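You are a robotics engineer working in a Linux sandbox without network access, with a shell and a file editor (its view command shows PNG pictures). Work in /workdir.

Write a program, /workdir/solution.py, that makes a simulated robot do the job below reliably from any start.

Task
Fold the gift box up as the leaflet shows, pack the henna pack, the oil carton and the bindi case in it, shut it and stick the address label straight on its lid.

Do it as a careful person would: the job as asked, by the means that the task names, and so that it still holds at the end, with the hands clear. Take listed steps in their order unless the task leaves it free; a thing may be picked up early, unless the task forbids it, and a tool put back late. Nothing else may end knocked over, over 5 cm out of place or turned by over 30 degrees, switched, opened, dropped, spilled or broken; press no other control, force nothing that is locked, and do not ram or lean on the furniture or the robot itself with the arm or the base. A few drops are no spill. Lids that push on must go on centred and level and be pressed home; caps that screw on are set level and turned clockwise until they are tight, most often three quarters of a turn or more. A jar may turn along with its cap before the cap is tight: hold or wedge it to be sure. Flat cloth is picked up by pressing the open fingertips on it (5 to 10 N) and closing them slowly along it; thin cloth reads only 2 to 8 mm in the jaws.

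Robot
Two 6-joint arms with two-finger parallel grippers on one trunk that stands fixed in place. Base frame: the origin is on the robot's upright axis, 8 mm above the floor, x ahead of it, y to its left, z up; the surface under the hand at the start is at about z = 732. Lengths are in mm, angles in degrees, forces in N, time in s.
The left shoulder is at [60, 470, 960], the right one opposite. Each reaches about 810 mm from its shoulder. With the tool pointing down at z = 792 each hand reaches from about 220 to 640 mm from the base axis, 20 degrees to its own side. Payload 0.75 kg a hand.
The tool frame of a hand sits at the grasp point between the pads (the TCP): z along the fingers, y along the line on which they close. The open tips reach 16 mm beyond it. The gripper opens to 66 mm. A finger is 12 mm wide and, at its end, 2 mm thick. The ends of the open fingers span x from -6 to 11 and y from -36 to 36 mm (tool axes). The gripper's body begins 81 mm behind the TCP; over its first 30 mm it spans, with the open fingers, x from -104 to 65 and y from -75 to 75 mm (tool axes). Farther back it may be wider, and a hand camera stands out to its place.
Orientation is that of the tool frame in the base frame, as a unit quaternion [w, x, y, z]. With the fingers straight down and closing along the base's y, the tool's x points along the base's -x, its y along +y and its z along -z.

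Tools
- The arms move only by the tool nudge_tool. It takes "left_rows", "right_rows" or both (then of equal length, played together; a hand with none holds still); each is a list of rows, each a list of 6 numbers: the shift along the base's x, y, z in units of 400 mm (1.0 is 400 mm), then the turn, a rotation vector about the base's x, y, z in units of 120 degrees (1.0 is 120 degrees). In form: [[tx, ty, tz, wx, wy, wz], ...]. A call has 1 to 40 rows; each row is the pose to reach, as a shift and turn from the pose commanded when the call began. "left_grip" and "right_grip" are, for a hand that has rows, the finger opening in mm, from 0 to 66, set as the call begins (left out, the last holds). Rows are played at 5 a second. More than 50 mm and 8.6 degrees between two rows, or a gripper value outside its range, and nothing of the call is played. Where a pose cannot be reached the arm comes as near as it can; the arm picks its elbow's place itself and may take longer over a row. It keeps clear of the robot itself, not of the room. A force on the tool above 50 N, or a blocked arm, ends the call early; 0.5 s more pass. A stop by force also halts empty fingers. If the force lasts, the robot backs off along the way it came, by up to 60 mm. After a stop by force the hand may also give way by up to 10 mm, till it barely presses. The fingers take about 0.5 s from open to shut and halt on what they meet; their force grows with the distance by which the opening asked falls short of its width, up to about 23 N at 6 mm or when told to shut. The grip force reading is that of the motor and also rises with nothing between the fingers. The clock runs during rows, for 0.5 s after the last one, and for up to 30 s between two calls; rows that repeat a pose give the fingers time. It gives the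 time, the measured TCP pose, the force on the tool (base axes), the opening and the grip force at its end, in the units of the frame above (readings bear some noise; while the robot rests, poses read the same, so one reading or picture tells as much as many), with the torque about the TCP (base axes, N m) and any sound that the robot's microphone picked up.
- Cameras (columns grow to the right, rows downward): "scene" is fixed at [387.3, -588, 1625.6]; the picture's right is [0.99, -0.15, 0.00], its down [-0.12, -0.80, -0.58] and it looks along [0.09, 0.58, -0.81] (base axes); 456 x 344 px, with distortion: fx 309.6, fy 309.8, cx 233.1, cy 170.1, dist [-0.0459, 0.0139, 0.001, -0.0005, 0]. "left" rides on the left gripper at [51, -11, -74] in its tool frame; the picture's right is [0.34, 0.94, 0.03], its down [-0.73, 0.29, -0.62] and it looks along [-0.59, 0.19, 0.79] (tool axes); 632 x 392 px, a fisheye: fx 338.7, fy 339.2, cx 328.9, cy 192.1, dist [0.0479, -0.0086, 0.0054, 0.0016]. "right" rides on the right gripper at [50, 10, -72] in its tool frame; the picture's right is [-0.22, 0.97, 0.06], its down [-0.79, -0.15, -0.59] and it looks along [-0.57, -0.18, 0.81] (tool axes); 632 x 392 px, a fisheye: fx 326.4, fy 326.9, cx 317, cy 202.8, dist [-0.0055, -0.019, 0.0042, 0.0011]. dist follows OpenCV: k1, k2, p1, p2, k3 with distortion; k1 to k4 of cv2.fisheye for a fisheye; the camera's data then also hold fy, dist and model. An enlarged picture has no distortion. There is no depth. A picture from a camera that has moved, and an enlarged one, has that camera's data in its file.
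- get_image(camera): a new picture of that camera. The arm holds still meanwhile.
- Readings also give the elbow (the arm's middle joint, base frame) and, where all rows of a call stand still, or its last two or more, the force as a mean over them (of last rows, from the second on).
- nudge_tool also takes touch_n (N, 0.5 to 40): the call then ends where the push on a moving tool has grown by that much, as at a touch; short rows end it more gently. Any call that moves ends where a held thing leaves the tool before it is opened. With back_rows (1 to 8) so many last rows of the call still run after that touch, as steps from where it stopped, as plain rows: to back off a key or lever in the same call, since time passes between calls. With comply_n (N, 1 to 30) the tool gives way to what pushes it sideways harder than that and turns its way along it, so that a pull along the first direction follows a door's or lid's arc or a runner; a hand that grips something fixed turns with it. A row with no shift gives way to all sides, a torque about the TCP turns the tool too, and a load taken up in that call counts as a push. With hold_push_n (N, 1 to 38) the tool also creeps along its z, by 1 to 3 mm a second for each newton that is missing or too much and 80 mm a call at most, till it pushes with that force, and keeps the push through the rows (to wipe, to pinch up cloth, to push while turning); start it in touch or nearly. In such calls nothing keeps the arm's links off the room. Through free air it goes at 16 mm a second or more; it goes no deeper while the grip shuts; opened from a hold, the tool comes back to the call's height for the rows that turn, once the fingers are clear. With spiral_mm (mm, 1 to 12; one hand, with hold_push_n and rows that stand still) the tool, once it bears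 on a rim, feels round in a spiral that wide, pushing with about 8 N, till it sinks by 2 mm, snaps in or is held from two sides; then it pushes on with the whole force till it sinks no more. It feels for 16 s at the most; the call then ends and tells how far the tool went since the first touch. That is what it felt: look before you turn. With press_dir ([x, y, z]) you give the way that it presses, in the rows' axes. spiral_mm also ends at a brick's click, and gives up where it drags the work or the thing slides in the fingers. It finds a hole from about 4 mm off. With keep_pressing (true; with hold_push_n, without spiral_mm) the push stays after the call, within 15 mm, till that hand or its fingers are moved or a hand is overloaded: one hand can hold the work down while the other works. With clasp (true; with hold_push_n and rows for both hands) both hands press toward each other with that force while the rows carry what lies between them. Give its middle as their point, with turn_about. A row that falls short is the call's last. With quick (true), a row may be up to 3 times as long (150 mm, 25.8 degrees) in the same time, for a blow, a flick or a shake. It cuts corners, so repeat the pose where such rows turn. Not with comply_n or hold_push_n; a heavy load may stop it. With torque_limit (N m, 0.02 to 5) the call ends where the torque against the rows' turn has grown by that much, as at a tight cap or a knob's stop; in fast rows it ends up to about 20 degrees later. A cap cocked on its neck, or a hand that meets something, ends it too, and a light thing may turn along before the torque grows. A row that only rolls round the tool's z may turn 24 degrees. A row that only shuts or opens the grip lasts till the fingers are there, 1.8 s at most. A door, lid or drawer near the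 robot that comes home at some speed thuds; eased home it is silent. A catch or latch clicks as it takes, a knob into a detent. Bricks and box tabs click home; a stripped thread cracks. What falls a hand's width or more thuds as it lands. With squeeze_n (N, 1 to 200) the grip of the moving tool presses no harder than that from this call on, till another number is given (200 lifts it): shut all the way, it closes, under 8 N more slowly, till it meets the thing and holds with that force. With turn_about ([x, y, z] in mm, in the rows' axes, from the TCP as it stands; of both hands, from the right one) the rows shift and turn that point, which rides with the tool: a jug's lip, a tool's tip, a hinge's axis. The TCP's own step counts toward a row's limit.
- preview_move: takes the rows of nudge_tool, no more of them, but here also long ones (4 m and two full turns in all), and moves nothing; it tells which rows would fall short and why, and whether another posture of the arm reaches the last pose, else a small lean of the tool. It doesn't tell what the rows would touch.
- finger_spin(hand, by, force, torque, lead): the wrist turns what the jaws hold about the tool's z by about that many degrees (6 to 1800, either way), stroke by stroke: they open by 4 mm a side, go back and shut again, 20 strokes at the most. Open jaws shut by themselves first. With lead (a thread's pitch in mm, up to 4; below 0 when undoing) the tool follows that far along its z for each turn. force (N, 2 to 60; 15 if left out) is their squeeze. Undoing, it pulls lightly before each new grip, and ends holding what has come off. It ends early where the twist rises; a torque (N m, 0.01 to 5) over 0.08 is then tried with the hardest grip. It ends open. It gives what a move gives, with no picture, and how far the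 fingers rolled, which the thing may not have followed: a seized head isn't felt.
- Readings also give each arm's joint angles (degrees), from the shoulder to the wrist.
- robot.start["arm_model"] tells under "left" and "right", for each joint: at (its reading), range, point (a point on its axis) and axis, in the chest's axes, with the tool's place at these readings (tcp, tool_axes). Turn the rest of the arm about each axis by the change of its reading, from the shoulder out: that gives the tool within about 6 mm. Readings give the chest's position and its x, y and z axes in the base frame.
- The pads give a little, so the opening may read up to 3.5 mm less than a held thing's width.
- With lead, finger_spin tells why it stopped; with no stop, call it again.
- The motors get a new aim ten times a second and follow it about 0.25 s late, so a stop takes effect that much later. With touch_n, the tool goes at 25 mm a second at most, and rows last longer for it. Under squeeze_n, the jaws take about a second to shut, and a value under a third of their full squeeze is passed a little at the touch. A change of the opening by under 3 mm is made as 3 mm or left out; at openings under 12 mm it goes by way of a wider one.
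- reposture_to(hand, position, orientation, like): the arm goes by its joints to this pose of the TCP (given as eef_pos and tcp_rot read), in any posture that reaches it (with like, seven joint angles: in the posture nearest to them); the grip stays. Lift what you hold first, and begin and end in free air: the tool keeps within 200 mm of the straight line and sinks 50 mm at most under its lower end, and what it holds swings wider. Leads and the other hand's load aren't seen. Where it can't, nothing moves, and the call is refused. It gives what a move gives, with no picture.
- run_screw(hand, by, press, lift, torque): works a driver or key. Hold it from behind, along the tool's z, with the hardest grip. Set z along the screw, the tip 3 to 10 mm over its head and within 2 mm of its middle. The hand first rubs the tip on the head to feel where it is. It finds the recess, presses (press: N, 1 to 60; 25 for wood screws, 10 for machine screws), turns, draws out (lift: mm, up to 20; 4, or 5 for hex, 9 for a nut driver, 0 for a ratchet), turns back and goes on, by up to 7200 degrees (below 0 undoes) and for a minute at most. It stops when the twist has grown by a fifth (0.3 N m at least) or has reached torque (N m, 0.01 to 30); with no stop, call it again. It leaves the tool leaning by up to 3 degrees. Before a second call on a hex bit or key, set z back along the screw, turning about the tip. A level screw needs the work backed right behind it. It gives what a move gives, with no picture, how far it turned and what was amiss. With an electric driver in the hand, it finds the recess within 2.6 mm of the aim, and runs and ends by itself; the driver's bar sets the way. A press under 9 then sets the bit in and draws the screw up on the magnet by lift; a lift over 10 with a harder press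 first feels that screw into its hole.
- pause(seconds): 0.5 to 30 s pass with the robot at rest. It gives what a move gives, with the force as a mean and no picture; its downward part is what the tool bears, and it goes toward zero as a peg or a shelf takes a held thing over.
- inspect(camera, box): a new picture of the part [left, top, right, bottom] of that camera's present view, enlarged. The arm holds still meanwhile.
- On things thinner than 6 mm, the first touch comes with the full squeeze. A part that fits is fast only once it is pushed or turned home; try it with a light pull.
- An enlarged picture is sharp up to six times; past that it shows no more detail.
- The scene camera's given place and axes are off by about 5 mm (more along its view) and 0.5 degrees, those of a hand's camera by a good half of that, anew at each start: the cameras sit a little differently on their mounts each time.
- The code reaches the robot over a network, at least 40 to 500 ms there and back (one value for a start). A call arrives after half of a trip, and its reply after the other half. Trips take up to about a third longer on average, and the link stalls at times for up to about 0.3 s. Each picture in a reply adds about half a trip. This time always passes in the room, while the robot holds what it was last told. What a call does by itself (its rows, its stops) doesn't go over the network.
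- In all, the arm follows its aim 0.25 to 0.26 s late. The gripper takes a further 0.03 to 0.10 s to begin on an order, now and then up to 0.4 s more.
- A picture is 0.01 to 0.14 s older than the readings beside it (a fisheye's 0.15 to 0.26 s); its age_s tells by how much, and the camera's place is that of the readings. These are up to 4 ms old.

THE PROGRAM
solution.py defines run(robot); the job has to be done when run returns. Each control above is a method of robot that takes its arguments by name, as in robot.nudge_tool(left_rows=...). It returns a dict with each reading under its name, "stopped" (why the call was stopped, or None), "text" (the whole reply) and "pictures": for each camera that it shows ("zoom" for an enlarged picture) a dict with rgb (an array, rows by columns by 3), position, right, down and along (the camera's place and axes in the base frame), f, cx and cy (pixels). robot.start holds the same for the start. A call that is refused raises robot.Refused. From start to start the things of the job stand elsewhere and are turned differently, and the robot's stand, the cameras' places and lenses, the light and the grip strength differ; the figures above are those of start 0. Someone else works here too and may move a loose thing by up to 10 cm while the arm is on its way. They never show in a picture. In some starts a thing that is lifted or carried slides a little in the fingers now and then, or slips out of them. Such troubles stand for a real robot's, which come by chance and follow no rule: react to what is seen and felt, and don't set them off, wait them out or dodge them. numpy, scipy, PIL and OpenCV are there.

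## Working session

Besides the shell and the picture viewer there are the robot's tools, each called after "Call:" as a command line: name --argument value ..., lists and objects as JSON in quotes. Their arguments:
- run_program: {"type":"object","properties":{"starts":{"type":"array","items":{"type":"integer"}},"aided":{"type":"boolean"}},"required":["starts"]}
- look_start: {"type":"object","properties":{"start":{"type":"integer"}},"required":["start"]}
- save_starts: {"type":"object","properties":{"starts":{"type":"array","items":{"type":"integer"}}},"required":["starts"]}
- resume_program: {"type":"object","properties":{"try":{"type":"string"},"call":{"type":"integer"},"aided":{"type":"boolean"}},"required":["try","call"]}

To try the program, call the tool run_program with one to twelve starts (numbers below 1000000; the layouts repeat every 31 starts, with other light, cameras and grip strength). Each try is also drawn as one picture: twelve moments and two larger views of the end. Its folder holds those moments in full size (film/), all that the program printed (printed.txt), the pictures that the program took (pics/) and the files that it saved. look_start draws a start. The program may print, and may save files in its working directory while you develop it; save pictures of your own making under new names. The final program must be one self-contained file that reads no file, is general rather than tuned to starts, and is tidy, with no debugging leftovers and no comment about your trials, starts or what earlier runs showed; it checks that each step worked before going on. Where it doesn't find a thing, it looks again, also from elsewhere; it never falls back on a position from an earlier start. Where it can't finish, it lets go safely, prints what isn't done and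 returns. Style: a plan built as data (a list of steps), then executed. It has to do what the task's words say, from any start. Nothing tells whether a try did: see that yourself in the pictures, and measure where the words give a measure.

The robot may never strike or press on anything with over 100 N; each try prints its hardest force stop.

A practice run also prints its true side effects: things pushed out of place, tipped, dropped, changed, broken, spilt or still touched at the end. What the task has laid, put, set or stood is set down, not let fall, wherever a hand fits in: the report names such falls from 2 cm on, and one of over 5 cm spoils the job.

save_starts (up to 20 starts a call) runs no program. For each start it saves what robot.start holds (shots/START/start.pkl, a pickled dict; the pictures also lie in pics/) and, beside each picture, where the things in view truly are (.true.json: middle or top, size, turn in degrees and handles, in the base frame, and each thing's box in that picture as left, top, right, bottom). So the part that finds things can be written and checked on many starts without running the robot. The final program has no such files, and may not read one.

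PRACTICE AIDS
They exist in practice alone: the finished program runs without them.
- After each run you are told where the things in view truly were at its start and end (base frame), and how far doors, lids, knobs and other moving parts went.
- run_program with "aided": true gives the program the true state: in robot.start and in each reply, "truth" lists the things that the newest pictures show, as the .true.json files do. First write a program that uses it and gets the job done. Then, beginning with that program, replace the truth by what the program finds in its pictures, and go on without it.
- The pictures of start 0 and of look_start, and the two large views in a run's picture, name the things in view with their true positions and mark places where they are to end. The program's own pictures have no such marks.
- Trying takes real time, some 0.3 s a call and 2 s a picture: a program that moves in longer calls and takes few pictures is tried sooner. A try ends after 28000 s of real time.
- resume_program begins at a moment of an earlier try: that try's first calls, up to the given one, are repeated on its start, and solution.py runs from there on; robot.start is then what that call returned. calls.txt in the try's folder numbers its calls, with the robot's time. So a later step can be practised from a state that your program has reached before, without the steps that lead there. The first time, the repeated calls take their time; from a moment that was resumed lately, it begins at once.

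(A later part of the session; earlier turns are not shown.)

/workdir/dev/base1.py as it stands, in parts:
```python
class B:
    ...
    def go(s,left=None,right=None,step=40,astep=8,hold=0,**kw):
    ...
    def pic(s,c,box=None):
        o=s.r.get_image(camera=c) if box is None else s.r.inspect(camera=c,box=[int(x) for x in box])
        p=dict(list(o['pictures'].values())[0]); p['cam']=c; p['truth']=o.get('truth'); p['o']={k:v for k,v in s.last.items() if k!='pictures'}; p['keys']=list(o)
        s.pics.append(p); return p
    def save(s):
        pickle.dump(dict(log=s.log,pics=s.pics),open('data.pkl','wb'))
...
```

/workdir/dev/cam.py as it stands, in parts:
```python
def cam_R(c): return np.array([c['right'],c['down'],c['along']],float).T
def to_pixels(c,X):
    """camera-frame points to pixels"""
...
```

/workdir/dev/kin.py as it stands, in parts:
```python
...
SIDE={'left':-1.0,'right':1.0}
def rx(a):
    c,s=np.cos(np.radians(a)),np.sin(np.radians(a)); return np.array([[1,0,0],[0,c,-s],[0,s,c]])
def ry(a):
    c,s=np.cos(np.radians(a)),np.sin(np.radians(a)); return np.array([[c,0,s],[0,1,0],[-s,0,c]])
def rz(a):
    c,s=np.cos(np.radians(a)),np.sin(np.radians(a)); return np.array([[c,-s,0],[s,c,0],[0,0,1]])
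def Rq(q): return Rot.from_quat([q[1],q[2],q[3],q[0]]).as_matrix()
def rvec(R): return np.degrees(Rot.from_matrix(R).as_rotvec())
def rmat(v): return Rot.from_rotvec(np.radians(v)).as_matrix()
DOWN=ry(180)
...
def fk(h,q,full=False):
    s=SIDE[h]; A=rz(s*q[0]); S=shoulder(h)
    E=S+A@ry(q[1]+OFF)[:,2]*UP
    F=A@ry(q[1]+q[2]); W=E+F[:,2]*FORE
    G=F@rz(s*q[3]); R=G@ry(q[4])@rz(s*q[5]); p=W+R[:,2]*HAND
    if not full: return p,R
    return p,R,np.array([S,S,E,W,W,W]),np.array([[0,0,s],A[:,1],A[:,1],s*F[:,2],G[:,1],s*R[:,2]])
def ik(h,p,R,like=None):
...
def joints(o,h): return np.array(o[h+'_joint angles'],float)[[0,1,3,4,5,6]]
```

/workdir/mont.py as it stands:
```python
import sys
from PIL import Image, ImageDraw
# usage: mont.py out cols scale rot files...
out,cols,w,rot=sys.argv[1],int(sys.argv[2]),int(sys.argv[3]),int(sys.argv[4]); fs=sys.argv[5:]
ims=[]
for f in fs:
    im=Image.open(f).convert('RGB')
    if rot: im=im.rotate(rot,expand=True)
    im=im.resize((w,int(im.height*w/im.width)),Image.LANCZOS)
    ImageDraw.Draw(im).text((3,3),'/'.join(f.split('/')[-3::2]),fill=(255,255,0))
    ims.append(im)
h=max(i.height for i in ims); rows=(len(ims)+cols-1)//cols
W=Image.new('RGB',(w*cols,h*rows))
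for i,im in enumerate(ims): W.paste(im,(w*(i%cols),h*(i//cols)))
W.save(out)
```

View /workdir/pics/m.png

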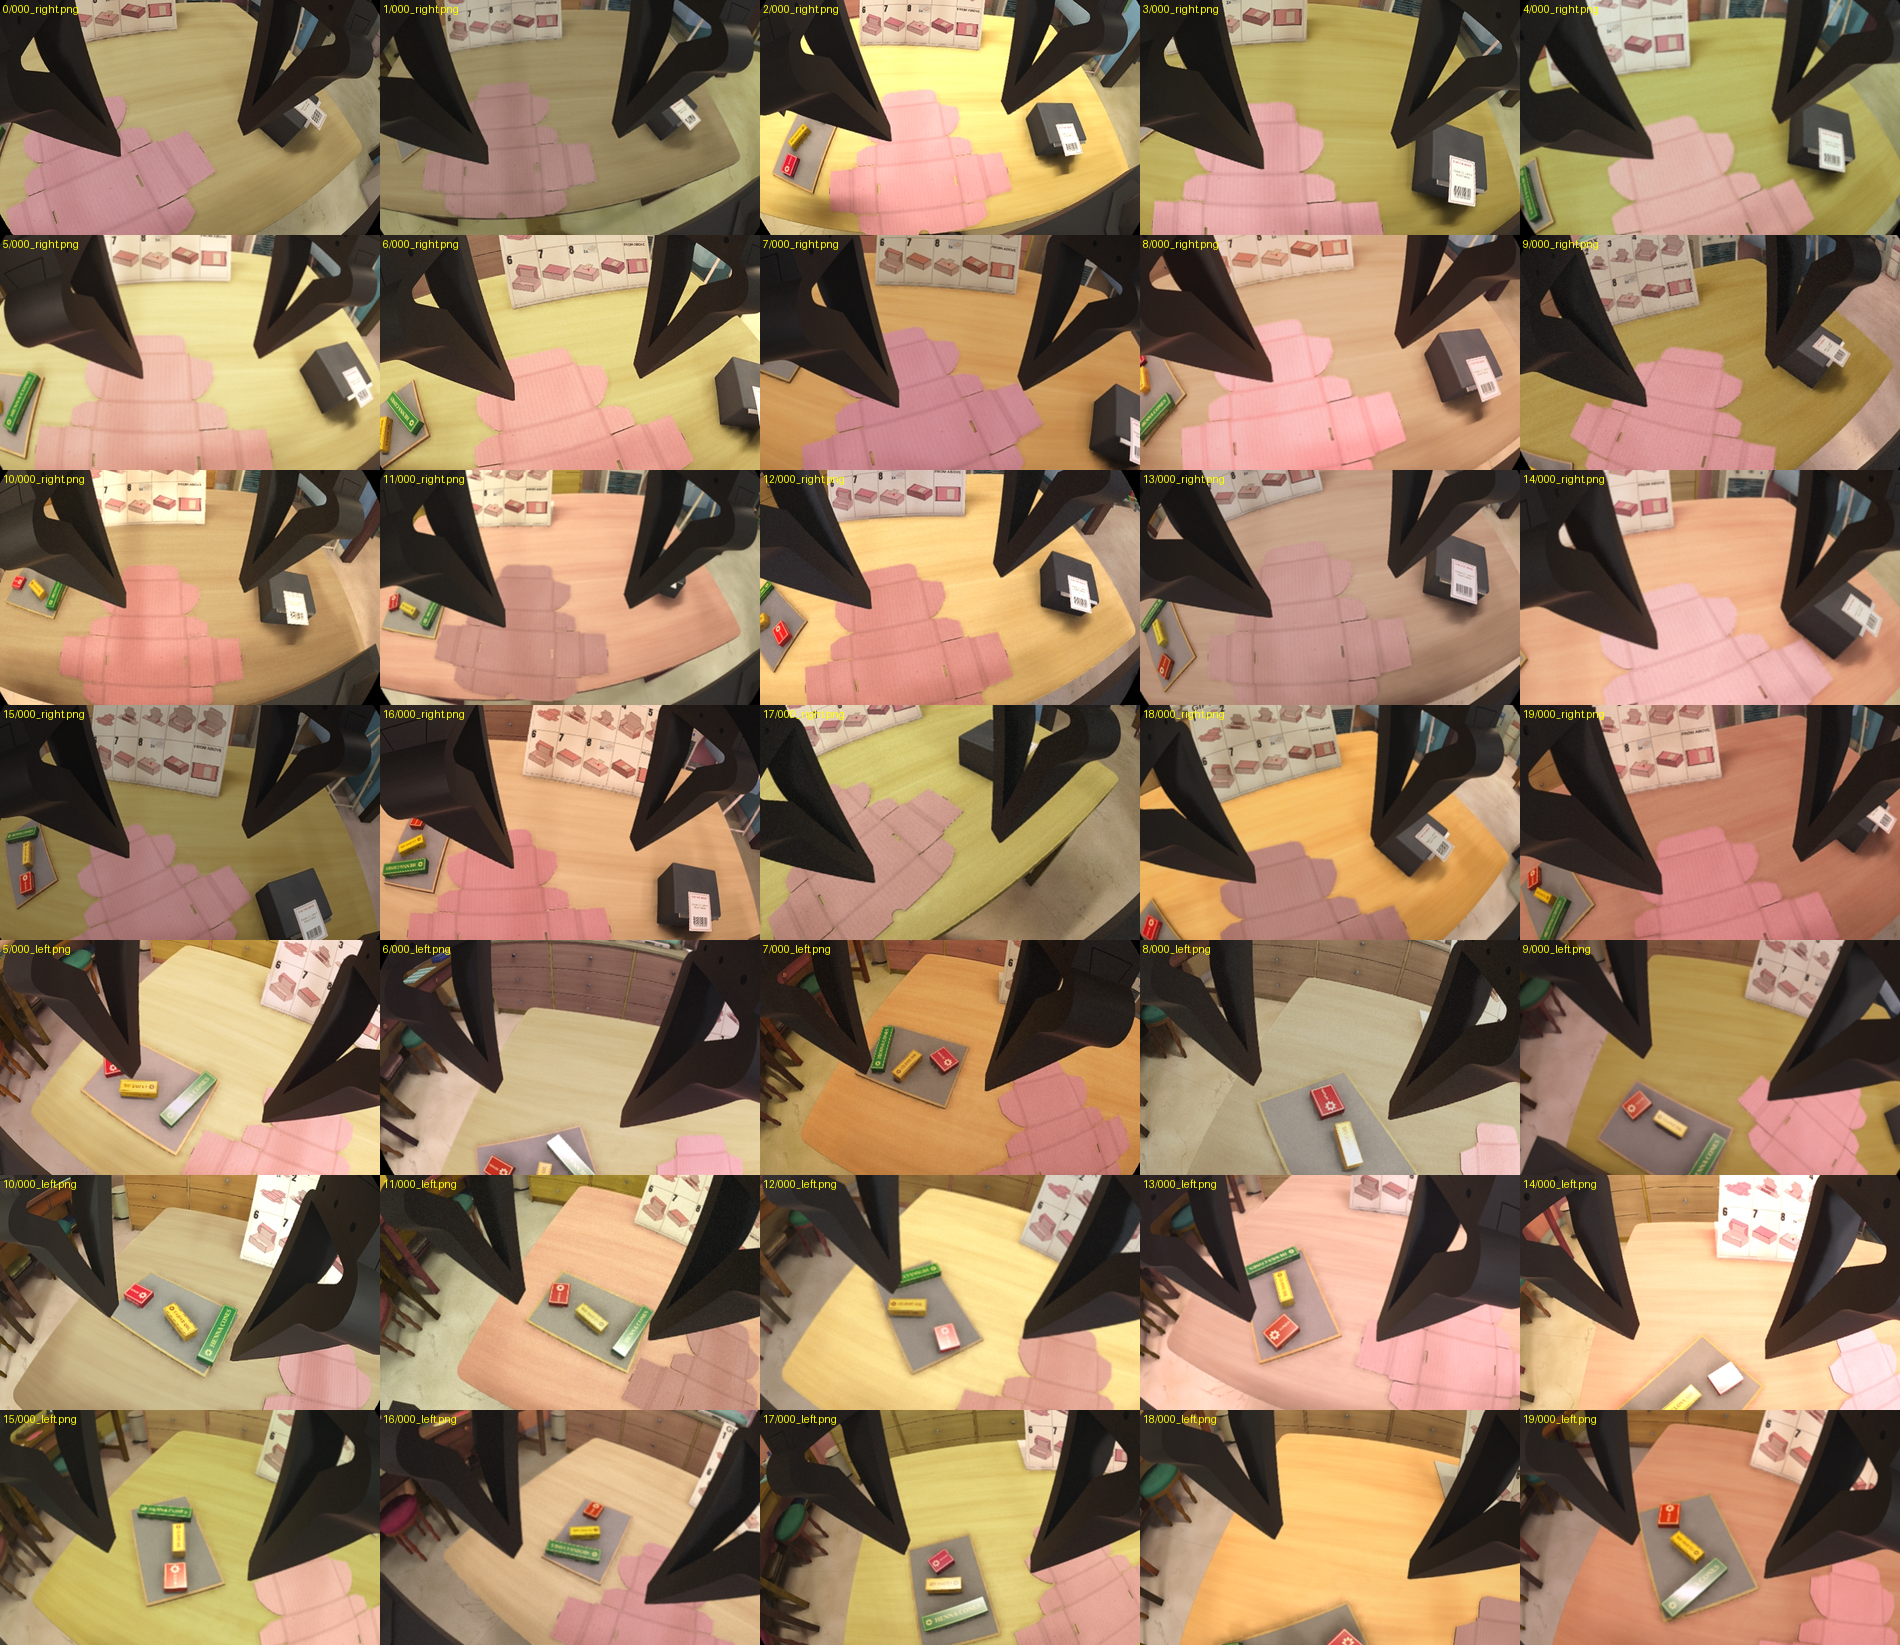

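```bash
cd /workdir; cat > dev/blank.py <<'E'
from scipy import ndimage as ndi
from scipy.optimize import least_squares
HALF=[(-93.8,0),(-94.6,3.8),(-96.7,7.1),(-100,9.2),(-103.8,10),(-103.8,85),(-101.5,85),(-99.8,108),(-86.5,131.3),(-58,131.3),(-54.3,127.5),(-51.6,127.5),
 (-51.6,141.4),(-48,141.4),(-45,197.5),(-8,197.5),(-7,202),(7,202),(8,197.5),(45,197.5),(48,141.4),(51.6,141.4),(51.6,127.5),(54.3,127.5),(58,131.3),(86.5,131.3),(99.8,108),(101.5,85),(104.6,85),(104.6,77),(106.5,77),
 (111.5,88),(120,98.5),(133.5,110.5),(148.5,120),(181.5,120),(196,77),(202.6,77),(202.6,72),(229,72),(236.7,70.4),(243.3,66),(247.7,59.4),(249.3,51.7),(249.3,0)]
OUTLINE=np.array(HALF+[(u,-v) for u,v in HALF[-2:0:-1]])
def outline_points(poly,step=4.0,minlen=5,trim=1.5):
    P=[];N=[];I=[]
    area=np.sum(poly[:,0]*np.roll(poly[:,1],-1)-poly[:,1]*np.roll(poly[:,0],-1))
    for i,(a,b) in enumerate(zip(poly,np.roll(poly,-1,0))):
        L=np.linalg.norm(b-a)
        if L<minlen: continue
        t=(b-a)/L; n=max(1,int((L-2*trim)/step))
        for s in trim+(np.arange(n)+.5)/n*(L-2*trim):
            P.append(a+t*s); N.append(np.sign(area)*np.array([t[1],-t[0]])); I.append(i)
    z=np.zeros((len(P),1))
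    return np.c_[P,z],np.c_[N,z],np.array(I)
def sample(img,px):
    px=px.astype(np.float32); sh=px.shape[:-1]; px=px.reshape(sh[0],-1,2)
    return cv2.remap(img,px[...,0],px[...,1],cv2.INTER_LINEAR,borderMode=cv2.BORDER_CONSTANT,borderValue=(np.nan,)*3).reshape(sh+img.shape[2:])
def fit_outline(c,R,t,ranges=(40,25,15,8,5,3,3),dbg=None):
    """R,t: blank->camera"""
    rgb=cv2.GaussianBlur(np.asarray(c['rgb'],np.float32),(0,0),0.7)
    L=np.log(rgb+12); dark=rgb.max(-1)<0.42*np.percentile(rgb.max(-1),75)
    dark=ndi.binary_dilation(ndi.binary_opening(dark,iterations=2),iterations=3)
    F=(0.3*L[...,0]+0.7*L[...,2]-L[...,1]).astype(np.float32); F[dark]=np.nan
    P,N,I=outline_points(OUTLINE)
    for rg in ranges:
        X=P@R.T+t; px=to_pixels(c,X); T=np.cross([0,0,1],N)
        tn=to_pixels(c,(P+T*.5)@R.T+t)-px; tn/=np.linalg.norm(tn,axis=1)[:,None]; n=np.c_[tn[:,1],-tn[:,0]]
        n*=np.sign(np.sum(n*(to_pixels(c,(P+N*.5)@R.T+t)-px),1))[:,None]
        s=np.arange(-rg-3,rg+3.01,.5); prof=sample(F,px[:,None]+n[:,None]*s[None,:,None])
        g=-ndi.gaussian_filter1d(prof,1.6 if rg<10 else 3,axis=1,order=1,truncate=2.5); g=np.nan_to_num(g)[:,5:-5]; s=s[5:-5]
        k=np.clip((g*np.exp(-.5*(s/rg)**2)).argmax(1),1,len(s)-2); r=np.arange(len(k)); a,b,d=g[r,k-1],g[r,k],g[r,k+1]
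        off=s[k]+.5*np.clip(.5*(a-d)/(a-2*b+d-1e-9),-1,1); ok=b>0.4*np.percentile(b[b>0],70)
        q=(px+n*off[:,None])[ok]; ctr=X[ok].mean(0)
        f=lambda x:np.sum((to_pixels(c,(X[ok]-ctr)@rmat(x[:3]).T+ctr+x[3:])-q)*n[ok],1)
        sol=least_squares(f,np.zeros(6),loss='cauchy',f_scale=max(.4,rg/8))
        D=rmat(sol.x[:3]); R,t=D@R,D@(t-ctr)+ctr+sol.x[3:]
    scale=np.abs(np.sum((to_pixels(c,(P+N)@R.T+t)-to_pixels(c,P@R.T+t))*n,1))[ok]
    if dbg is not None:
        im=cv2.resize(np.asarray(c['rgb'],np.uint8),None,fx=2,fy=2)
        for p,o in zip(to_pixels(c,P@R.T+t),ok): cv2.circle(im,(int(2*p[0]+1),int(2*p[1]+1)),1,(0,0,255) if o else (255,0,0),-1)
        cv2.imwrite(dbg,im[...,::-1])
    return R,t,dict(res=sol.fun,mm=-sol.fun/scale,I=I[ok],P=P[ok])
E
cat > dev/t2.py <<'E'
for f in('kin','cam','blank'): exec(open(f'dev/{f}.py').read())
np.set_printoptions(suppress=True,precision=1,linewidth=200)
d=pickle.load(open('runs/004_start2/data.pkl','rb'))
o=np.array([312.4,-44,735.7]); Rb=rz(-2.15)
allr=[];out=[]
for i,c in enumerate(d['pics']):
    C=cam_R(c)
    R,t,info=fit_outline(c,C.T@Rb,C.T@(o-c['position']),dbg=f'pics/f{i:02d}.png')
    Ct=Rb@R.T; pt=o-Ct@t; D=Ct@C.T; h=c['cam']
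    s='%d %s n=%d med=%.2f'%(i,h,len(info['res']),np.median(abs(info['res'])))
    if h=='scene': print(s,rvec(D),pt-c['position'])
    else:
        p=np.array(c['o'][h+'_eef_pos']); Rt=Rq(c['o'][h+'_tcp_rot']); ptrue=pt+D@(p-c['position']); q=joints(c['o'],h)
        print(s,'rot tool',Rt.T@rvec(D),'dp',ptrue-p,'tool',Rt.T@(ptrue-p),'dq',ik(h,ptrue,D@Rt)-ik(h,p,Rt),'q',q.round(0))
        allr.append(np.c_[info['I'],info['mm']])
allr=np.vstack(allr)
print([(tuple(OUTLINE[int(i)].round(0).tolist()),round(float(np.median(allr[allr[:,0]==i,1])),1)) for i in np.unique(allr[:,0])])
E
python3 dev/t2.py;  python3 mont.py pics/m.png 3 620 180 pics/f0[5678].png pics/f1[789].png pics/f2[01].png
```

```text
0 scene n=219 med=0.15 [-0.1 -0.3  0.1] [ 0.7  7.  -2.7]
1 scene n=88 med=0.27 [ 0.2 -0.9 -0.3] [-14.8   6.6 -11.8]
2 scene n=37 med=0.23 [-6.7  0.1  0.4] [  7.2 110.   52. ]
3 scene n=97 med=0.13 [-0.2 -0.3  0.1] [-0.6  9.5 -2.6]
4 scene n=50 med=0.12 [0.8 0.8 0.2] [ 17.9   1.9 -24.9]
5 left n=226 med=0.18 rot tool [-0.2  3.9 -1.9] dp [-1.3  8.5 -8.2] tool [3.7 7.2 8.7] dq [-0.5  4.2 -5.9  0.8  5.6  2.2] q [ 46.  58.  17.  14. 122.  11.]
6 left n=141 med=0.17 rot tool [-1.2  0.9 -1.4] dp [ 4.2  8.1 -3.2] tool [-0.1  8.   5.4] dq [-0.8  0.1  0.6  0.   0.6  0.8] q [ 72.  29.  84. -20.  70.  59.]
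7 left n=220 med=0.25 rot tool [-1.7  0.8 -1.6] dp [10.6  5.5 -0.7] tool [-1.9 11.2  3.5] dq [-1.5  0.4 -0.7  1.6  1.1 -1.2] q [ 70.   5. 134. -62.  21.  78.]
8 left n=213 med=0.26 rot tool [-0.6  1.5 -1.5] dp [ 0.5  4.8 -0.7] tool [1.2 4.7 0.5] dq [-0.5  0.5 -0.6  0.2  1.8  1. ] q [51. 32. 72.  9. 81. 29.]
9 left n=166 med=0.24 rot tool [-1.3  0.8 -1.6] dp [ 3.6  6.7 -4.4] tool [-2.9  7.4  3.7] dq [-1.   0.4 -0.   0.7  1.   0.2] q [ 63.  16. 107.  -8.  42.  70.]
10 left n=232 med=0.18 rot tool [ 1.2  1.7 -1.6] dp [ 3.1  2.5 -2.2] tool [2.  3.9 1.4] dq [-0.8  1.4 -1.7 -0.1  2.6  1. ] q [ 43.   5. 114.  17.  48. -39.]
11 left n=227 med=0.30 rot tool [ 1.3  1.3 -1.5] dp [ 4.2  3.7 -0.9] tool [4.2 3.6 1.3] dq [-0.7  1.2 -1.9  0.1  2.4  0.7] q [ 56.  31.  75.  -4.  76. -41.]
12 left n=135 med=0.24 rot tool [-1.1  1.1 -1.4] dp [ 0.6  5.  -0.1] tool [-0.5  5.   0.4] dq [-0.4  0.7 -1.   0.1  2.   1.1] q [ 52.  50.  45.  10. 100.  50.]
13 left n=220 med=0.23 rot tool [ 0.   1.8 -1.5] dp [ 2.3  4.7 -0.4] tool [2.6 4.4 1.2] dq [-0.5  0.8 -1.2  0.   2.1  1. ] q [60. 33. 64. -6. 91.  2.]
14 left n=129 med=0.26 rot tool [-1.6  0.6 -1.5] dp [ 2.3  6.3 -2.4] tool [-3.4  5.6  2.8] dq [-0.7  0.4 -0.3  0.3  1.4  0.7] q [63. 31. 82. -7. 65. 79.]
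15 left n=190 med=0.23 rot tool [ 0.1  1.9 -1.6] dp [2.2 4.9 0.4] tool [3.1 4.4 0.7] dq [-0.5  0.9 -1.4  0.   2.3  1.1] q [59. 41. 58. -6. 92. -0.]
16 left n=226 med=0.24 rot tool [ 0.9  1.5 -1.7] dp [ 1.8  2.7 -1. ] tool [2.6 2.1 0.7] dq [-0.4  1.  -1.4 -0.1  2.2  1.4] q [ 49.  18.  92.   5.  65. -36.]
17 right n=229 med=0.29 rot tool [ 1.4  0.7 -3.5] dp [ 1.8 -2.6 -0.5] tool [-1.5 -2.8 -0.2] dq [-0.1  1.  -1.5 -0.7  2.  -3.4] q [48. 33. 68. 16. 86. 39.]
18 right n=181 med=0.12 rot tool [ 1.3  0.7 -3.2] dp [ 3.7 -2.7  1.6] tool [-2.5 -3.8 -1.5] dq [-0.3  2.7 -5.3 -0.6  4.  -3.6] q [ 57.  60.  31.   2. 108.  43.]
19 right n=161 med=0.27 rot tool [ 0.7  1.2 -3. ] dp [ 0.4 -3.4  1.1] tool [ 2.3 -2.7 -0.2] dq [-0.1  3.4 -6.8 -0.5  4.6 -3.2] q [ 54.  66.  17.   2. 118.  11.]
20 right n=157 med=0.19 rot tool [ 0.6 -0.7 -3.7] dp [ 8.8 -2.3  1. ] tool [-8.9  0.2  2.1] dq [-1.2  0.1 -0.4  0.3  0.6 -5.2] q [ 79.  13. 126. -47.  29. 135.]
21 right n=178 med=0.17 rot tool [ 0.3  1.1 -3.6] dp [ 1.6 -0.3 -1.1] tool [-0.5 -1.4  1.3] dq [-0.1  0.7 -1.  -0.2  1.4 -3.6] q [ 56.  10. 118.  -3.  34.  10.]
22 right n=157 med=0.17 rot tool [ 0.8  0.7 -3.2] dp [ 3.4 -1.8  2.4] tool [-0.7 -4.4 -0.7] dq [-0.2  0.7 -1.6 -0.6  1.6 -3.8] q [ 70.  50.  48. -20. 100.  22.]
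23 right n=154 med=0.20 rot tool [ 0.2  1.3 -3.6] dp [ 0.6 -0.5  0.6] tool [ 0.  -0.7 -0.7] dq [ 0.1  0.7 -1.4 -0.6  1.9 -3.1] q [ 50.  34.  86.   8.  60. -10.]
24 right n=193 med=0.24 rot tool [ 1.7  3.1 -2.7] dp [-2.5 -6.4 -7.7] tool [ 2.4 -3.8  9.3] dq [ 0.   4.3 -6.2 -0.5  5.4 -2.8] q [ 52.  63.  17.   6. 120.  22.]
25 right n=170 med=0.19 rot tool [ 0.1  1.4 -3.6] dp [-0.9  1.6  0.5] tool [-0.2  1.9  0.1] dq [ 0.1  0.5 -1.3 -1.1  2.  -2.3] q [ 46.  22. 113.  29.  35. -10.]
26 right n=150 med=0.20 rot tool [-0.9  1.  -3.6] dp [-2.4  2.8  1.5] tool [-1.1  3.8  0.5] dq [ 0.3  0.4 -1.  -0.9  1.6 -2.4] q [ 35.  30. 107.  46.  45. -54.]
27 right n=179 med=0.15 rot tool [ 1.2  0.6 -3.8] dp [ 4.4 -1.9 -0.2] tool [-4.4 -1.9  0.5] dq [-0.7  0.6 -1.2  0.3  2.  -4.7] q [ 61.  20. 114.  -5.  31.  66.]
28 right n=119 med=0.15 rot tool [ 0.7 -0.6 -3.6] dp [ 8.1 -0.8  2.8] tool [-8.5 -0.4  1.3] dq [-0.9  0.  -0.7  0.4  0.9 -4.9] q [ 79.  21. 120. -53.  33. 125.]
[((-104.0, 10.0), -0.1), ((-102.0, 85.0), 0.1), ((-100.0, 108.0), -0.5), ((-86.0, 131.0), 0.1), ((-58.0, 131.0), 0.4), ((-52.0, 128.0), 0.8), ((-48.0, 141.0), 0.3), ((-45.0, 198.0), -0.1), ((-7.0, 202.0), -1.9), ((8.0, 198.0), -0.0), ((45.0, 198.0), 0.8), ((52.0, 141.0), 1.1), ((54.0, 128.0), -0.1), ((58.0, 131.0), 0.0), ((86.0, 131.0), -0.5), ((100.0, 108.0), 0.2), ((105.0, 85.0), -1.1), ((106.0, 77.0), 1.8), ((112.0, 88.0), 2.5), ((120.0, 98.0), 2.0), ((134.0, 110.0), 0.8), ((148.0, 120.0), -0.0), ((182.0, 120.0), 0.1), ((196.0, 77.0), 0.3), ((203.0, 77.0), 0.4), ((203.0, 72.0), 0.0), ((229.0, 72.0), -0.3), ((237.0, 70.0), -0.8), ((243.0, 66.0), -0.7), ((248.0, 59.0), -0.3), ((249.0, 52.0), -0.0), ((249.0, 0.0), -0.1), ((249.0, -52.0), -0.3), ((248.0, -59.0), -0.8), ((243.0, -66.0), -0.7), ((237.0, -70.0), -0.2), ((229.0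, -72.0), 0.2), ((203.0, -72.0), 0.4), ((203.0, -77.0), 0.3), ((196.0, -77.0), 0.0), ((182.0, -120.0), 0.1), ((148.0, -120.0), 0.8), ((134.0, -110.0), 2.0), ((120.0, -98.0), 2.4), ((112.0, -88.0), 1.7), ((105.0, -77.0), -1.3), ((102.0, -85.0), 0.1), ((100.0, -108.0), -0.6), ((86.0, -131.0), 0.1), ((58.0, -131.0), -0.2), ((52.0, -128.0), 0.7), ((48.0, -141.0), 0.3), ((45.0, -198.0), -0.0), ((7.0, -202.0), -1.8), ((-8.0, -198.0), -0.0), ((-45.0, -198.0), 0.5), ((-52.0, -141.0), 0.6), ((-54.0, -128.0), -0.2), ((-58.0, -131.0), -0.1), ((-86.0, -131.0), -0.6), ((-100.0, -108.0), 0.2), ((-104.0, -85.0), -0.1)]
```

View /workdir/pics/m.png

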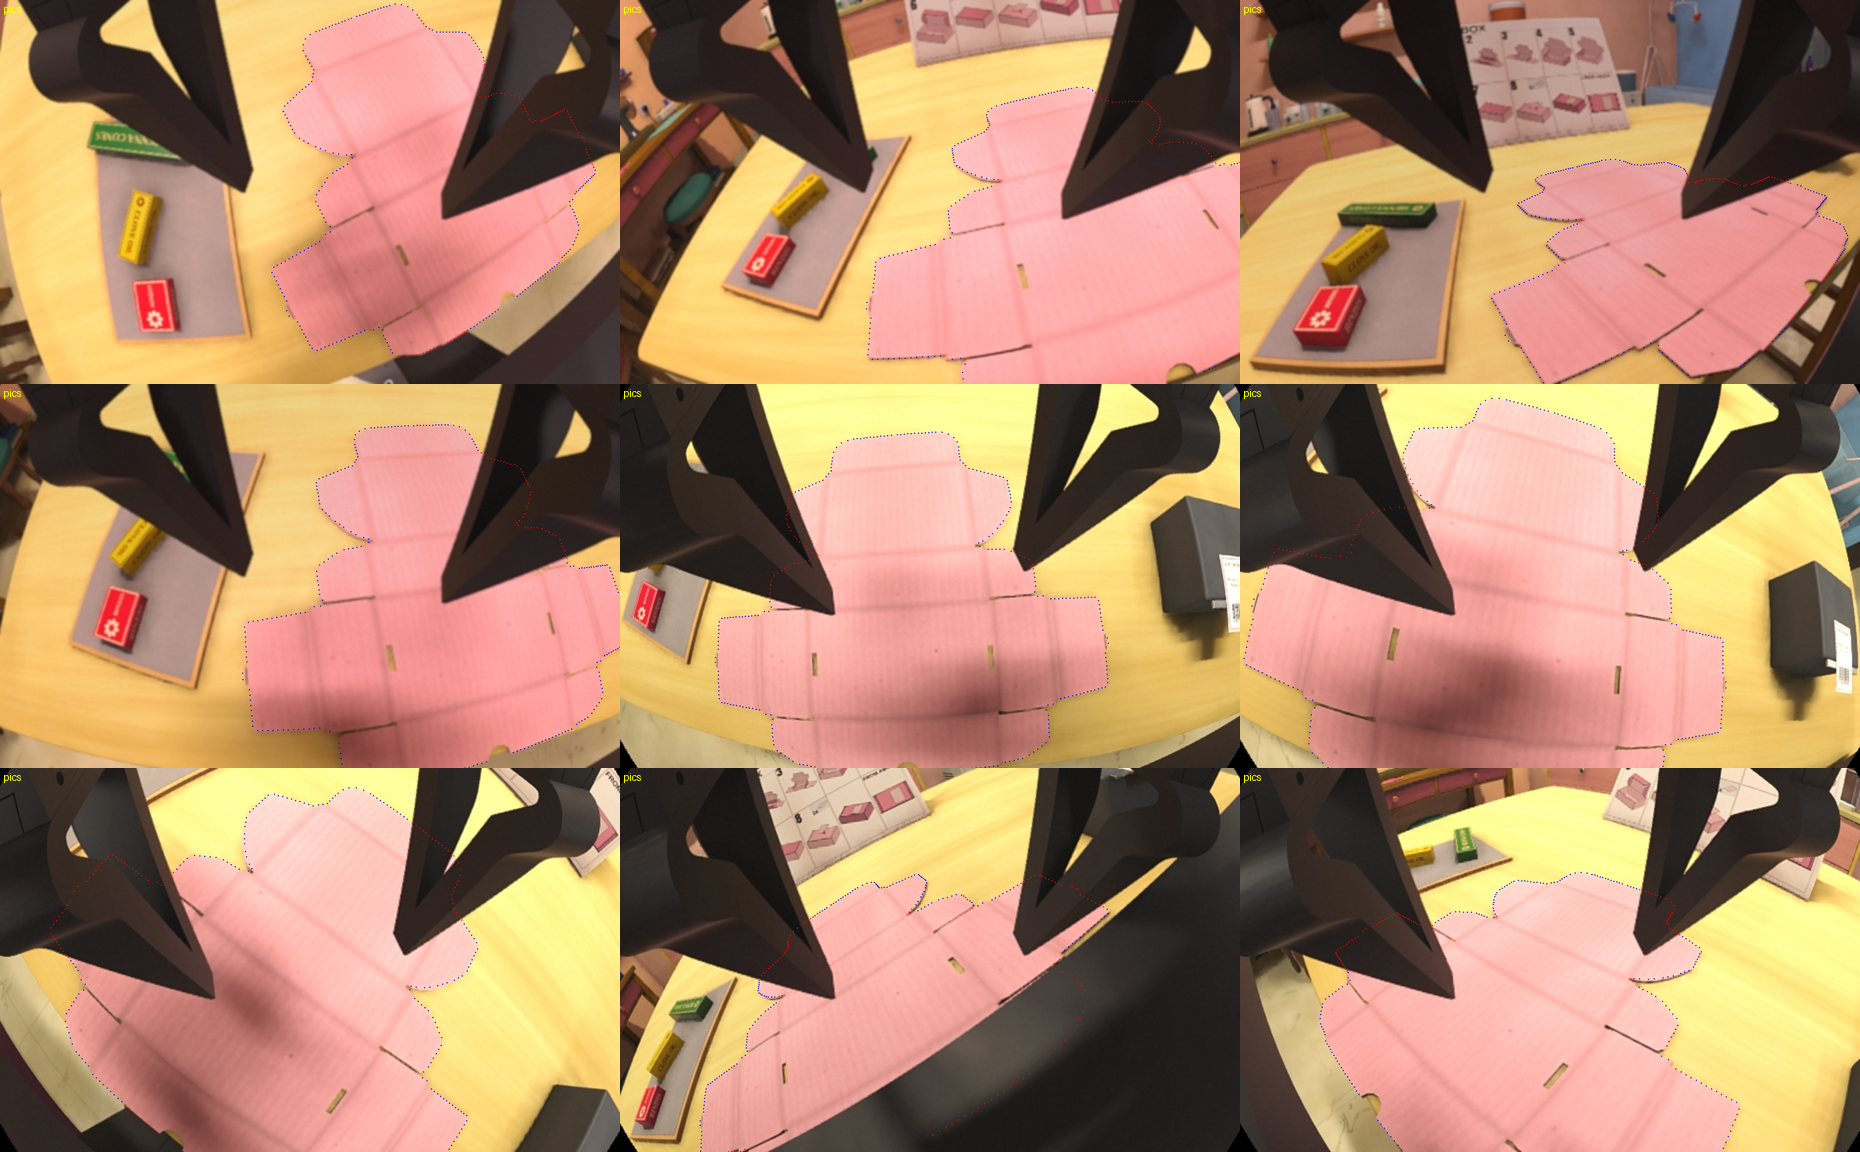

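```bash
cd /workdir; python3 - <<'E'
s=open('dev/blank.py').read()
a=s.index('HALF='); b=s.index('OUTLINE=')
s=s[:a]+'''HALF=[(-93.8,0),(-94.6,3.8),(-96.7,7.1),(-100,9.2),(-103.7,10),(-103.7,85),(-101.6,85),(-100,106.7),(-85.9,131.4),(-58.3,131.4),(-54.3,127.4),(-52.3,127.4),
 (-52.3,141.4),(-48.4,141.4),(-45.4,197.5),(-8,197.5),(-7,200.2),(7,200.2),(8,197.5),(45.4,197.5),(48.4,141.4),(52.3,141.4),(52.3,127.4),(54.3,127.4),(58.3,131.4),(85.9,131.4),(100,106.7),(101.6,85),(103.5,85),(103.5,77),(105.8,77),
 (108.8,88.5),(118,100),(133,111.8),(148.5,120),(181.5,120),(196.1,77),(203,77),(203,72),(229,72),(236.5,70),(242.8,65.3),(247.2,59),(249.2,51.7),(249.2,0)]
'''+s[b:]
open('dev/blank.py','w').write(s)
E
cat dev/kin.py dev/base1.py > solution.py; cat >> solution.py <<'E'
def run(robot):
    b=B(robot); T={t['name']:t for t in robot.start['truth']}
    c=np.array(T['gift box']['centre']); yaw=T['gift box']['yaw']+90
    home={'left':([330,380,1020],rz(-10)*1@DOWN),'right':([330,-380,1020],rz(10)@DOWN)}
    b.go(**home)
    rng=np.random.default_rng(1)
    for h in('left','right'):
        s=SIDE[h]
        for i in range(12):
            while 1:
                R=rz(s*rng.uniform(30,70))@ry(rng.uniform(-35,10))@rx(rng.uniform(-20,20))@rz(s*rng.uniform(-70,30))@DOWN
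                al=R@np.array([-0.35,0,0.93]); p=c+rz(yaw)@[60,0,0]-al*rng.uniform(100,220)
                q=ik(h,p,R)
                if p[2]>c[2]+80 and q[2]>45 and (p-200*R[:,2])[0]>250: break
            b.go(**{h:(p,R)},hold=1)
            sg=rng.choice([-1,1],6)
            for k in ((1,-1) if i%3==0 else (1,)):
                b.go(**{h:fk(h,q-k*sg*np.array([2,2,2,4,4,4]))},step=10,astep=2)
                b.go(**{h:(p,R)},step=5,astep=1); b.pic(h)
            if i%3==1: b.go(**{h:(p,R)},hold=8)
            if i%3==2:
                for k in (.2,.4,.6,.8,1,.8,.6,.4,.2,0,-.2,-.4,-.6): b.go(**{h:fk(h,q+k*sg*np.array([1,1,1,2,2,2]))})
        b.go(**{h:home[h]})
    o=robot.reposture_to(hand='right',position=[330,-370,1020],orientation=[0,0,1,0]); print(o['text'])
    o=robot.preview_move(right_rows=[[0,0,.1,0,0,0],[2,0,0,0,0,0]]); print(o)
    b.save()
E
```

```text
(no output)
```

Call:
run_program --starts '[8,1]' --aided true

```text
start 8: the program ran to its end; ended at 298 s after 237 calls; force stops 0; side effects: none; picture: runs/005_start8/film.png
truly, at the start (base frame, mm): gift box middle [335.0, 2.0, 751.0], turned -88.0 degrees; henna pack middle [397.0, 277.0, 766.0], turned -52.0 degrees; gift box inside top [339.0, 2.0, 752.0], turned -88.0 degrees; oil carton middle [489.0, 335.0, 768.0], turned 27.0 degrees; bindi case middle [554.0, 380.0, 765.0], turned 37.0 degrees; address label middle [341.0, -351.0, 825.0], turned -93.0 degrees; gift board middle [484.0, 343.0, 753.0], turned 132.0 degrees; gift box right outer wall middle [339.0, -113.0, 751.0], turned to -0.0 degrees (shut 90.0, open 0.0); gift box right wall top middle [340.0, -143.0, 751.0], turned to -0.0 degrees (shut 90.0, open 0.0); gift box right back ear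 middle [415.0, -103.0, 751.0], turned to 0.0 degrees (shut 90.0, open 0.0); gift box right front ear middle [262.0, -108.0, 751.0], turned to -0.0 degrees (shut 90.0, open 0.0); gift box right inner wall middle [341.0, -172.0, 751.0], turned to -0.0 degrees (shut 90.0, open 0.0); gift box back wall middle [413.0, 4.0, 751.0], turned to -0.0 degrees (shut 90.0, open 0.0); gift box front wall middle [257.0, -1.0, 751.0], turned to 0.0 degrees (shut 90.0, open 0.0); gift box right lid wing middle [493.0, -90.0, 751.0], turned to 0.0 degrees (shut 90.0, open 0.0); gift box lid middle [489.0, 7.0, 751.0], turned to -0.0 degrees (shut 90.0, open 0.0)
truly, at the end (base frame, mm): gift box middle [335.0, 2.0, 751.0], turned -88.0 degrees; henna pack middle [397.0, 277.0, 766.0], turned -52.0 degrees; gift box inside top [339.0, 2.0, 752.0], turned -88.0 degrees; oil carton middle [489.0, 335.0, 768.0], turned 27.0 degrees; bindi case middle [554.0, 380.0, 765.0], turned 37.0 degrees; address label middle [341.0, -351.0, 825.0], turned -93.0 degrees; label feeder middle [385.0, -353.0, 787.0], turned -93.0 degrees; gift board middle [484.0, 343.0, 753.0], turned 132.0 degrees; gift box right inner wall middle [341.0, -172.0, 751.0], turned to -0.0 degrees (shut 90.0, open 0.0); gift box left inner wall middle [330.0, 175.0, 751.0], turned to -0.0 degrees (shut 90.0, open 0.0); gift box right wall top middle [340.0, -143.0, 751.0], turned to -0.0 degrees (shut 90.0, open 0.0); gift box left wall top middle [331.0, 146.0, 751.0], turned to -0.0 degrees (shut 90.0, open 0.0); gift box right outer wall middle [339.0, -113.0, 751.0], turned to -0.0 degrees (shut 90.0, open 0.0); gift box left outer wall middle [331.0, 117.0, 751.0], turned to -0.0 degrees (shut 90.0, open 0.0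); gift box right front ear middle [262.0, -108.0, 751.0], turned to -0.0 degrees (shut 90.0, open 0.0); gift box left back ear middle [408.0, 111.0, 751.0], turned to 0.0 degrees (shut 90.0, open 0.0)
truly, parts that move: gift box right outer wall turns from 90 (shut) to 0 (open) degrees: -0 at the start, -0 to -0 on the way, -0 at the end; gift box right wall top turns from 90 (shut) to 0 (open) degrees: -0 at the start, -0 to -0 on the way, -0 at the end; gift box right back ear turns from 90 (shut) to 0 (open) degrees: 0 at the start, 0 to 0 on the way, 0 at the end; gift box right front ear turns from 90 (shut) to 0 (open) degrees: -0 at the start, -0 to -0 on the way, -0 at the end; gift box right inner wall turns from 90 (shut) to 0 (open) degrees: -0 at the start, -0 to -0 on the way, -0 at the end; gift box back wall turns from 90 (shut) to 0 (open) degrees: -0 at the start, -0 to -0 on the way, -0 at the end; gift box front wall turns from 90 (shut) to 0 (open) degrees: 0 at the start, 0 to 0 on the way, 0 at the end; gift box right lid wing turns from 90 (shut) to 0 (open) degrees: 0 at the start, 0 to 0 on the way, 0 at the end
ilt': 0, 'foot_top_z': [757.0, 774.0]}, {'name': 'gift box inside', 'top': [339.0, 2.0, 752.0], 'size': [132.0, 76.0], 'yaw': -88.0}, {'name': 'oil carton', 'centre': [489.0, 335.0, 768.0], 'size': [65.0, 22.0, 22.0], 'yaw': 27.0, 'tilt': 0, 'foot_top_z': [757.0, 779.0]}, {'name': 'bindi case', 'centre': [554.0, 380.0, 765.0], 'size': [49.0, 40.0, 15.0], 'yaw': 37.0, 'tilt': 0, 'foot_top_z': [757.0, 772.0]}, {'name': 'address label', 'centre': [341.0, -351.0, 825.0], 'size': [55.0, 78.0, 0.0], 'yaw': -93.0, 'tilt': 0, 'foot_top_z': [824.0, 825.0]}, {'name': 'label feeder', 'centre': [385.0, -353.0, 787.0], 'size': [120.0, 118.0, 75.0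], 'yaw': -93.0, 'tilt': 0, 'foot_top_z': [749.0, 824.0]}, {'name': 'gift board', 'centre': [484.0, 343.0, 753.0], 'size': [169.0, 255.0, 8.0], 'yaw': 132.0, 'tilt': 0, 'foot_top_z': [749.0, 757.0]}, {'name': 'gift box right inner wall', 'centre': [341.0, -172.0, 751.0], 'handles': [[341.0, -190.0, 751.0]], 'moves': 'turns', 'axis': [-1.0, -0.03, 0.0], 'pivot': [340.0, -146.0, 751.0], 'now': -0.0, 'shut_open': [90.0, 0.0]}, {'name': 'gift box left inner wall', 'centre': [330.0, 175.0, 751.0], 'handles': [[329.0, 194.0, 751.0]], 'moves': 'turns', 'axis': [1.0, 0.03, 0.0], 'pivot': [330.0, 150.0, 751.0], 'now': -0.0, 'shut_open': [90.0, 0.0]}, {'name': 'gift box right wall top', 'centre': [340.0, -143.0, 751.0], 'moves': 'turns', 'axis': [-1.0, -0.03, 0.0], 'pivot': [340.0, -140.0, 751.0], 'now': -0.0, 'shut_open': [90.0, 0.0]}, {'name': 'gift box left wall top', 'centre': [331.0, 146.0, 751.0], 'moves': 'turns', 'axis': [1.0, 0.03, 0.0], 'pivot': [331.0, 143.0, 751.0], 'now': -0.0, 'shut_open': [90.0, 0.0]}, {'name': 'gift box right outer wall', 'centre': [339.0, -113.0, 751.0], 'moves': 'turns', 'axis': [-1.0, -0.03, 0.0], 'pivot': [338.0, -87.0, 751.0], 'now': -0.0, 'shut_open': [90.0, 0.0]}, {'name': 'gift box left outer wall', 'centre': [331.0, 117.0, 751.0], 'moves': 'turns', 'axis': [1.0, 0.03, 0.0], 'pivot': [332.0, 90.0, 751.0], 'now': -0.0, 'shut_open': [90.0, 0.0]}, {'name': 'gift box right front ear', 'centre': [262.0, -108.0, 751.0], 'handles': [[266.0, -125.0, 751.0]], 'moves': 'turns', 'axis': [-1.0, -0.03, 0.0], 'pivot': [259.0, -86.0, 751.0], 'now': -0.0, 'shut_open': [90.0, 0.0]}, {'name': 'gift box left back ear', 'centre': [408.0, 111.0, 751.0], 'handles': [[404.0, 128.0, 751.0]], 'moves': 'turns', 'axis': [1.0, 0.03, 0.0], 'pivot': [411.0, 89.0, 751.0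], 'now': 0.0, 'shut_open': [90.0, 0.0]}], 'pictures': {}}

start 1: the program ran to its end; ended at 345 s after 237 calls; force stops 0; side effects: none; picture: runs/005_start1/film.png
truly, at the start (base frame, mm): gift box middle [384.0, 35.0, 745.0], turned -93.0 degrees; henna pack middle [612.0, 349.0, 759.0], turned 135.0 degrees; gift box inside top [388.0, 34.0, 746.0], turned -93.0 degrees; oil carton middle [575.0, 295.0, 761.0], turned 101.0 degrees; bindi case middle [511.0, 272.0, 759.0], turned 57.0 degrees; address label middle [411.0, -401.0, 818.0], turned -70.0 degrees; gift box left inner wall middle [394.0, 208.0, 745.0], turned to -0.0 degrees (shut 90.0, open 0.0); gift box left wall top middle [392.0, 179.0, 745.0], turned to -0.0 degrees (shut 90.0, open 0.0); gift box left outer wall middle [390.0, 149.0, 745.0], turned to -0.0 degrees (shut 90.0, open 0.0); gift box left front ear middle [313.0, 146.0, 745.0], turned to -0.0 degrees (shut 90.0, open 0.0); gift box right front ear middle [301.0, -68.0, 745.0], turned to -0.0 degrees (shut 90.0, open 0.0); gift box left back ear middle [466.0, 137.0, 745.0], turned to 0.0 degrees (shut 90.0, open 0.0); gift box right outer wall middle [377.0, -80.0, 745.0], turned to -0.0 degrees (shut 90.0, open 0.0); gift box right wall top middle [376.0, -110.0, 745.0], turned to -0.0 degrees (shut 90.0, open 0.0); gift box front wall middle [306.0, 39.0, 745.0], turned to 0.0 degrees (shut 90.0, open 0.0); gift box right inner wall middle [374.0, -139.0, 745.0], turned to -0.0 degrees (shut 90.0, open 0.0)
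truly, at the end (base frame, mm): gift box middle [384.0, 35.0, 745.0], turned -93.0 degrees; henna pack middle [612.0, 349.0, 759.0], turned 135.0 degrees; gift box inside top [388.0, 34.0, 746.0], turned -93.0 degrees; oil carton middle [575.0, 295.0, 761.0], turned 101.0 degrees; bindi case middle [511.0, 272.0, 759.0], turned 57.0 degrees; address label middle [411.0, -401.0, 818.0], turned -70.0 degrees; label feeder middle [452.0, -387.0, 781.0], turned -70.0 degrees; gift box left inner wall middle [394.0, 208.0, 745.0], turned to -0.0 degrees (shut 90.0, open 0.0); gift box left wall top middle [392.0, 179.0, 745.0], turned to -0.0 degrees (shut 90.0, open 0.0); gift box left front ear middle [313.0, 146.0, 745.0], turned to -0.0 degrees (shut 90.0, open 0.0); gift box right inner wall middle [374.0, -139.0, 745.0], turned to -0.0 degrees (shut 90.0, open 0.0); gift box left outer wall middle [390.0, 149.0, 745.0], turned to -0.0 degrees (shut 90.0, open 0.0); gift board middle [562.0, 313.0, 747.0], turned -58.0 degrees; gift box right wall top middle [376.0, -110.0, 745.0], turned to -0.0 degrees (shut 90.0, open 0.0); gift box left back ear middle [466.0, 137.0, 745.0], turned to 0.0 degrees (shut 90.0, open 0.0); gift box right outer wall middle [377.0, -80.0, 745.0], turned to -0.0 degrees (shut 90.0, open 0.0)
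truly, parts that move: gift box left inner wall turns from 90 (shut) to 0 (open) degrees: -0 at the start, -0 to -0 on the way, -0 at the end; gift box left wall top turns from 90 (shut) to 0 (open) degrees: -0 at the start, -0 to -0 on the way, -0 at the end; gift box left outer wall turns from 90 (shut) to 0 (open) degrees: -0 at the start, -0 to -0 on the way, -0 at the end; gift box left front ear turns from 90 (shut) to 0 (open) degrees: -0 at the start, -0 to -0 on the way, -0 at the end; gift box right front ear turns from 90 (shut) to 0 (open) degrees: -0 at the start, -0 to -0 on the way, -0 at the end; gift box left back ear turns from 90 (shut) to 0 (open) degrees: 0 at the start, 0 to 0 on the way, 0 at the end; gift box right outer wall turns from 90 (shut) to 0 (open) degrees: -0 at the start, -0 to -0 on the way, -0 at the end; gift box right wall top turns from 90 (shut) to 0 (open) degrees: -0 at the start, -0 to -0 on the way, -0 at the end
ilt': 0, 'foot_top_z': [751.0, 768.0]}, {'name': 'gift box inside', 'top': [388.0, 34.0, 746.0], 'size': [132.0, 76.0], 'yaw': -93.0}, {'name': 'oil carton', 'centre': [575.0, 295.0, 761.0], 'size': [66.0, 22.0, 21.0], 'yaw': 101.0, 'tilt': 0, 'foot_top_z': [751.0, 772.0]}, {'name': 'bindi case', 'centre': [511.0, 272.0, 759.0], 'size': [53.0, 43.0, 17.0], 'yaw': 57.0, 'tilt': 0, 'foot_top_z': [751.0, 768.0]}, {'name': 'address label', 'centre': [411.0, -401.0, 818.0], 'size': [55.0, 78.0, 0.0], 'yaw': -70.0, 'tilt': 0, 'foot_top_z': [818.0, 819.0]}, {'name': 'label feeder', 'centre': [452.0, -387.0, 781.0], 'size': [120.0, 118.0, 75.0], 'yaw': -70.0, 'tilt': 0, 'foot_top_z': [743.0, 818.0]}, {'name': 'gift box left inner wall', 'centre': [394.0, 208.0, 745.0], 'handles': [[395.0, 226.0, 745.0]], 'moves': 'turns', 'axis':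 [1.0, -0.06, 0.0], 'pivot': [392.0, 182.0, 745.0], 'now': -0.0, 'shut_open': [90.0, 0.0]}, {'name': 'gift box left wall top', 'centre': [392.0, 179.0, 745.0], 'moves': 'turns', 'axis': [1.0, -0.06, 0.0], 'pivot': [392.0, 176.0, 745.0], 'now': -0.0, 'shut_open': [90.0, 0.0]}, {'name': 'gift box left front ear', 'centre': [313.0, 146.0, 745.0], 'handles': [[318.0, 163.0, 745.0]], 'moves': 'turns', 'axis': [1.0, -0.06, 0.0], 'pivot': [310.0, 124.0, 745.0], 'now': -0.0, 'shut_open': [90.0, 0.0]}, {'name': 'gift box right inner wall', 'centre': [374.0, -139.0, 745.0], 'handles': [[373.0, -157.0, 745.0]], 'moves': 'turns', 'axis': [-1.0, 0.06, 0.0], 'pivot': [375.0, -113.0, 745.0], 'now': -0.0, 'shut_open': [90.0, 0.0]}, {'name': 'gift box left outer wall', 'centre': [390.0, 149.0, 745.0], 'moves': 'turns', 'axis': [1.0, -0.06, 0.0], 'pivot': [389.0, 123.0, 745.0], 'now': -0.0, 'shut_open': [90.0, 0.0]}, {'name': 'gift board', 'centre': [562.0, 313.0, 747.0], 'size': [155.0, 239.0, 8.0], 'yaw': -58.0, 'tilt': 0, 'foot_top_z': [743.0, 751.0]}, {'name': 'gift box right wall top', 'centre': [376.0, -110.0, 745.0], 'moves': 'turns', 'axis': [-1.0, 0.06, 0.0], 'pivot': [376.0, -107.0, 745.0], 'now': -0.0, 'shut_open': [90.0, 0.0]}, {'name': 'gift box left back ear', 'centre': [466.0, 137.0, 745.0], 'handles': [[463.0, 155.0, 745.0]], 'moves': 'turns', 'axis': [1.0, -0.06, 0.0], 'pivot': [467.0, 115.0, 745.0], 'now': 0.0, 'shut_open': [90.0, 0.0]}, {'name': 'gift box right outer wall', 'centre': [377.0, -80.0, 745.0], 'moves': 'turns', 'axis': [-1.0, 0.06, 0.0], 'pivot': [379.0, -54.0, 745.0], 'now': -0.0, 'shut_open': [90.0, 0.0]}], 'pictures': {}}
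```

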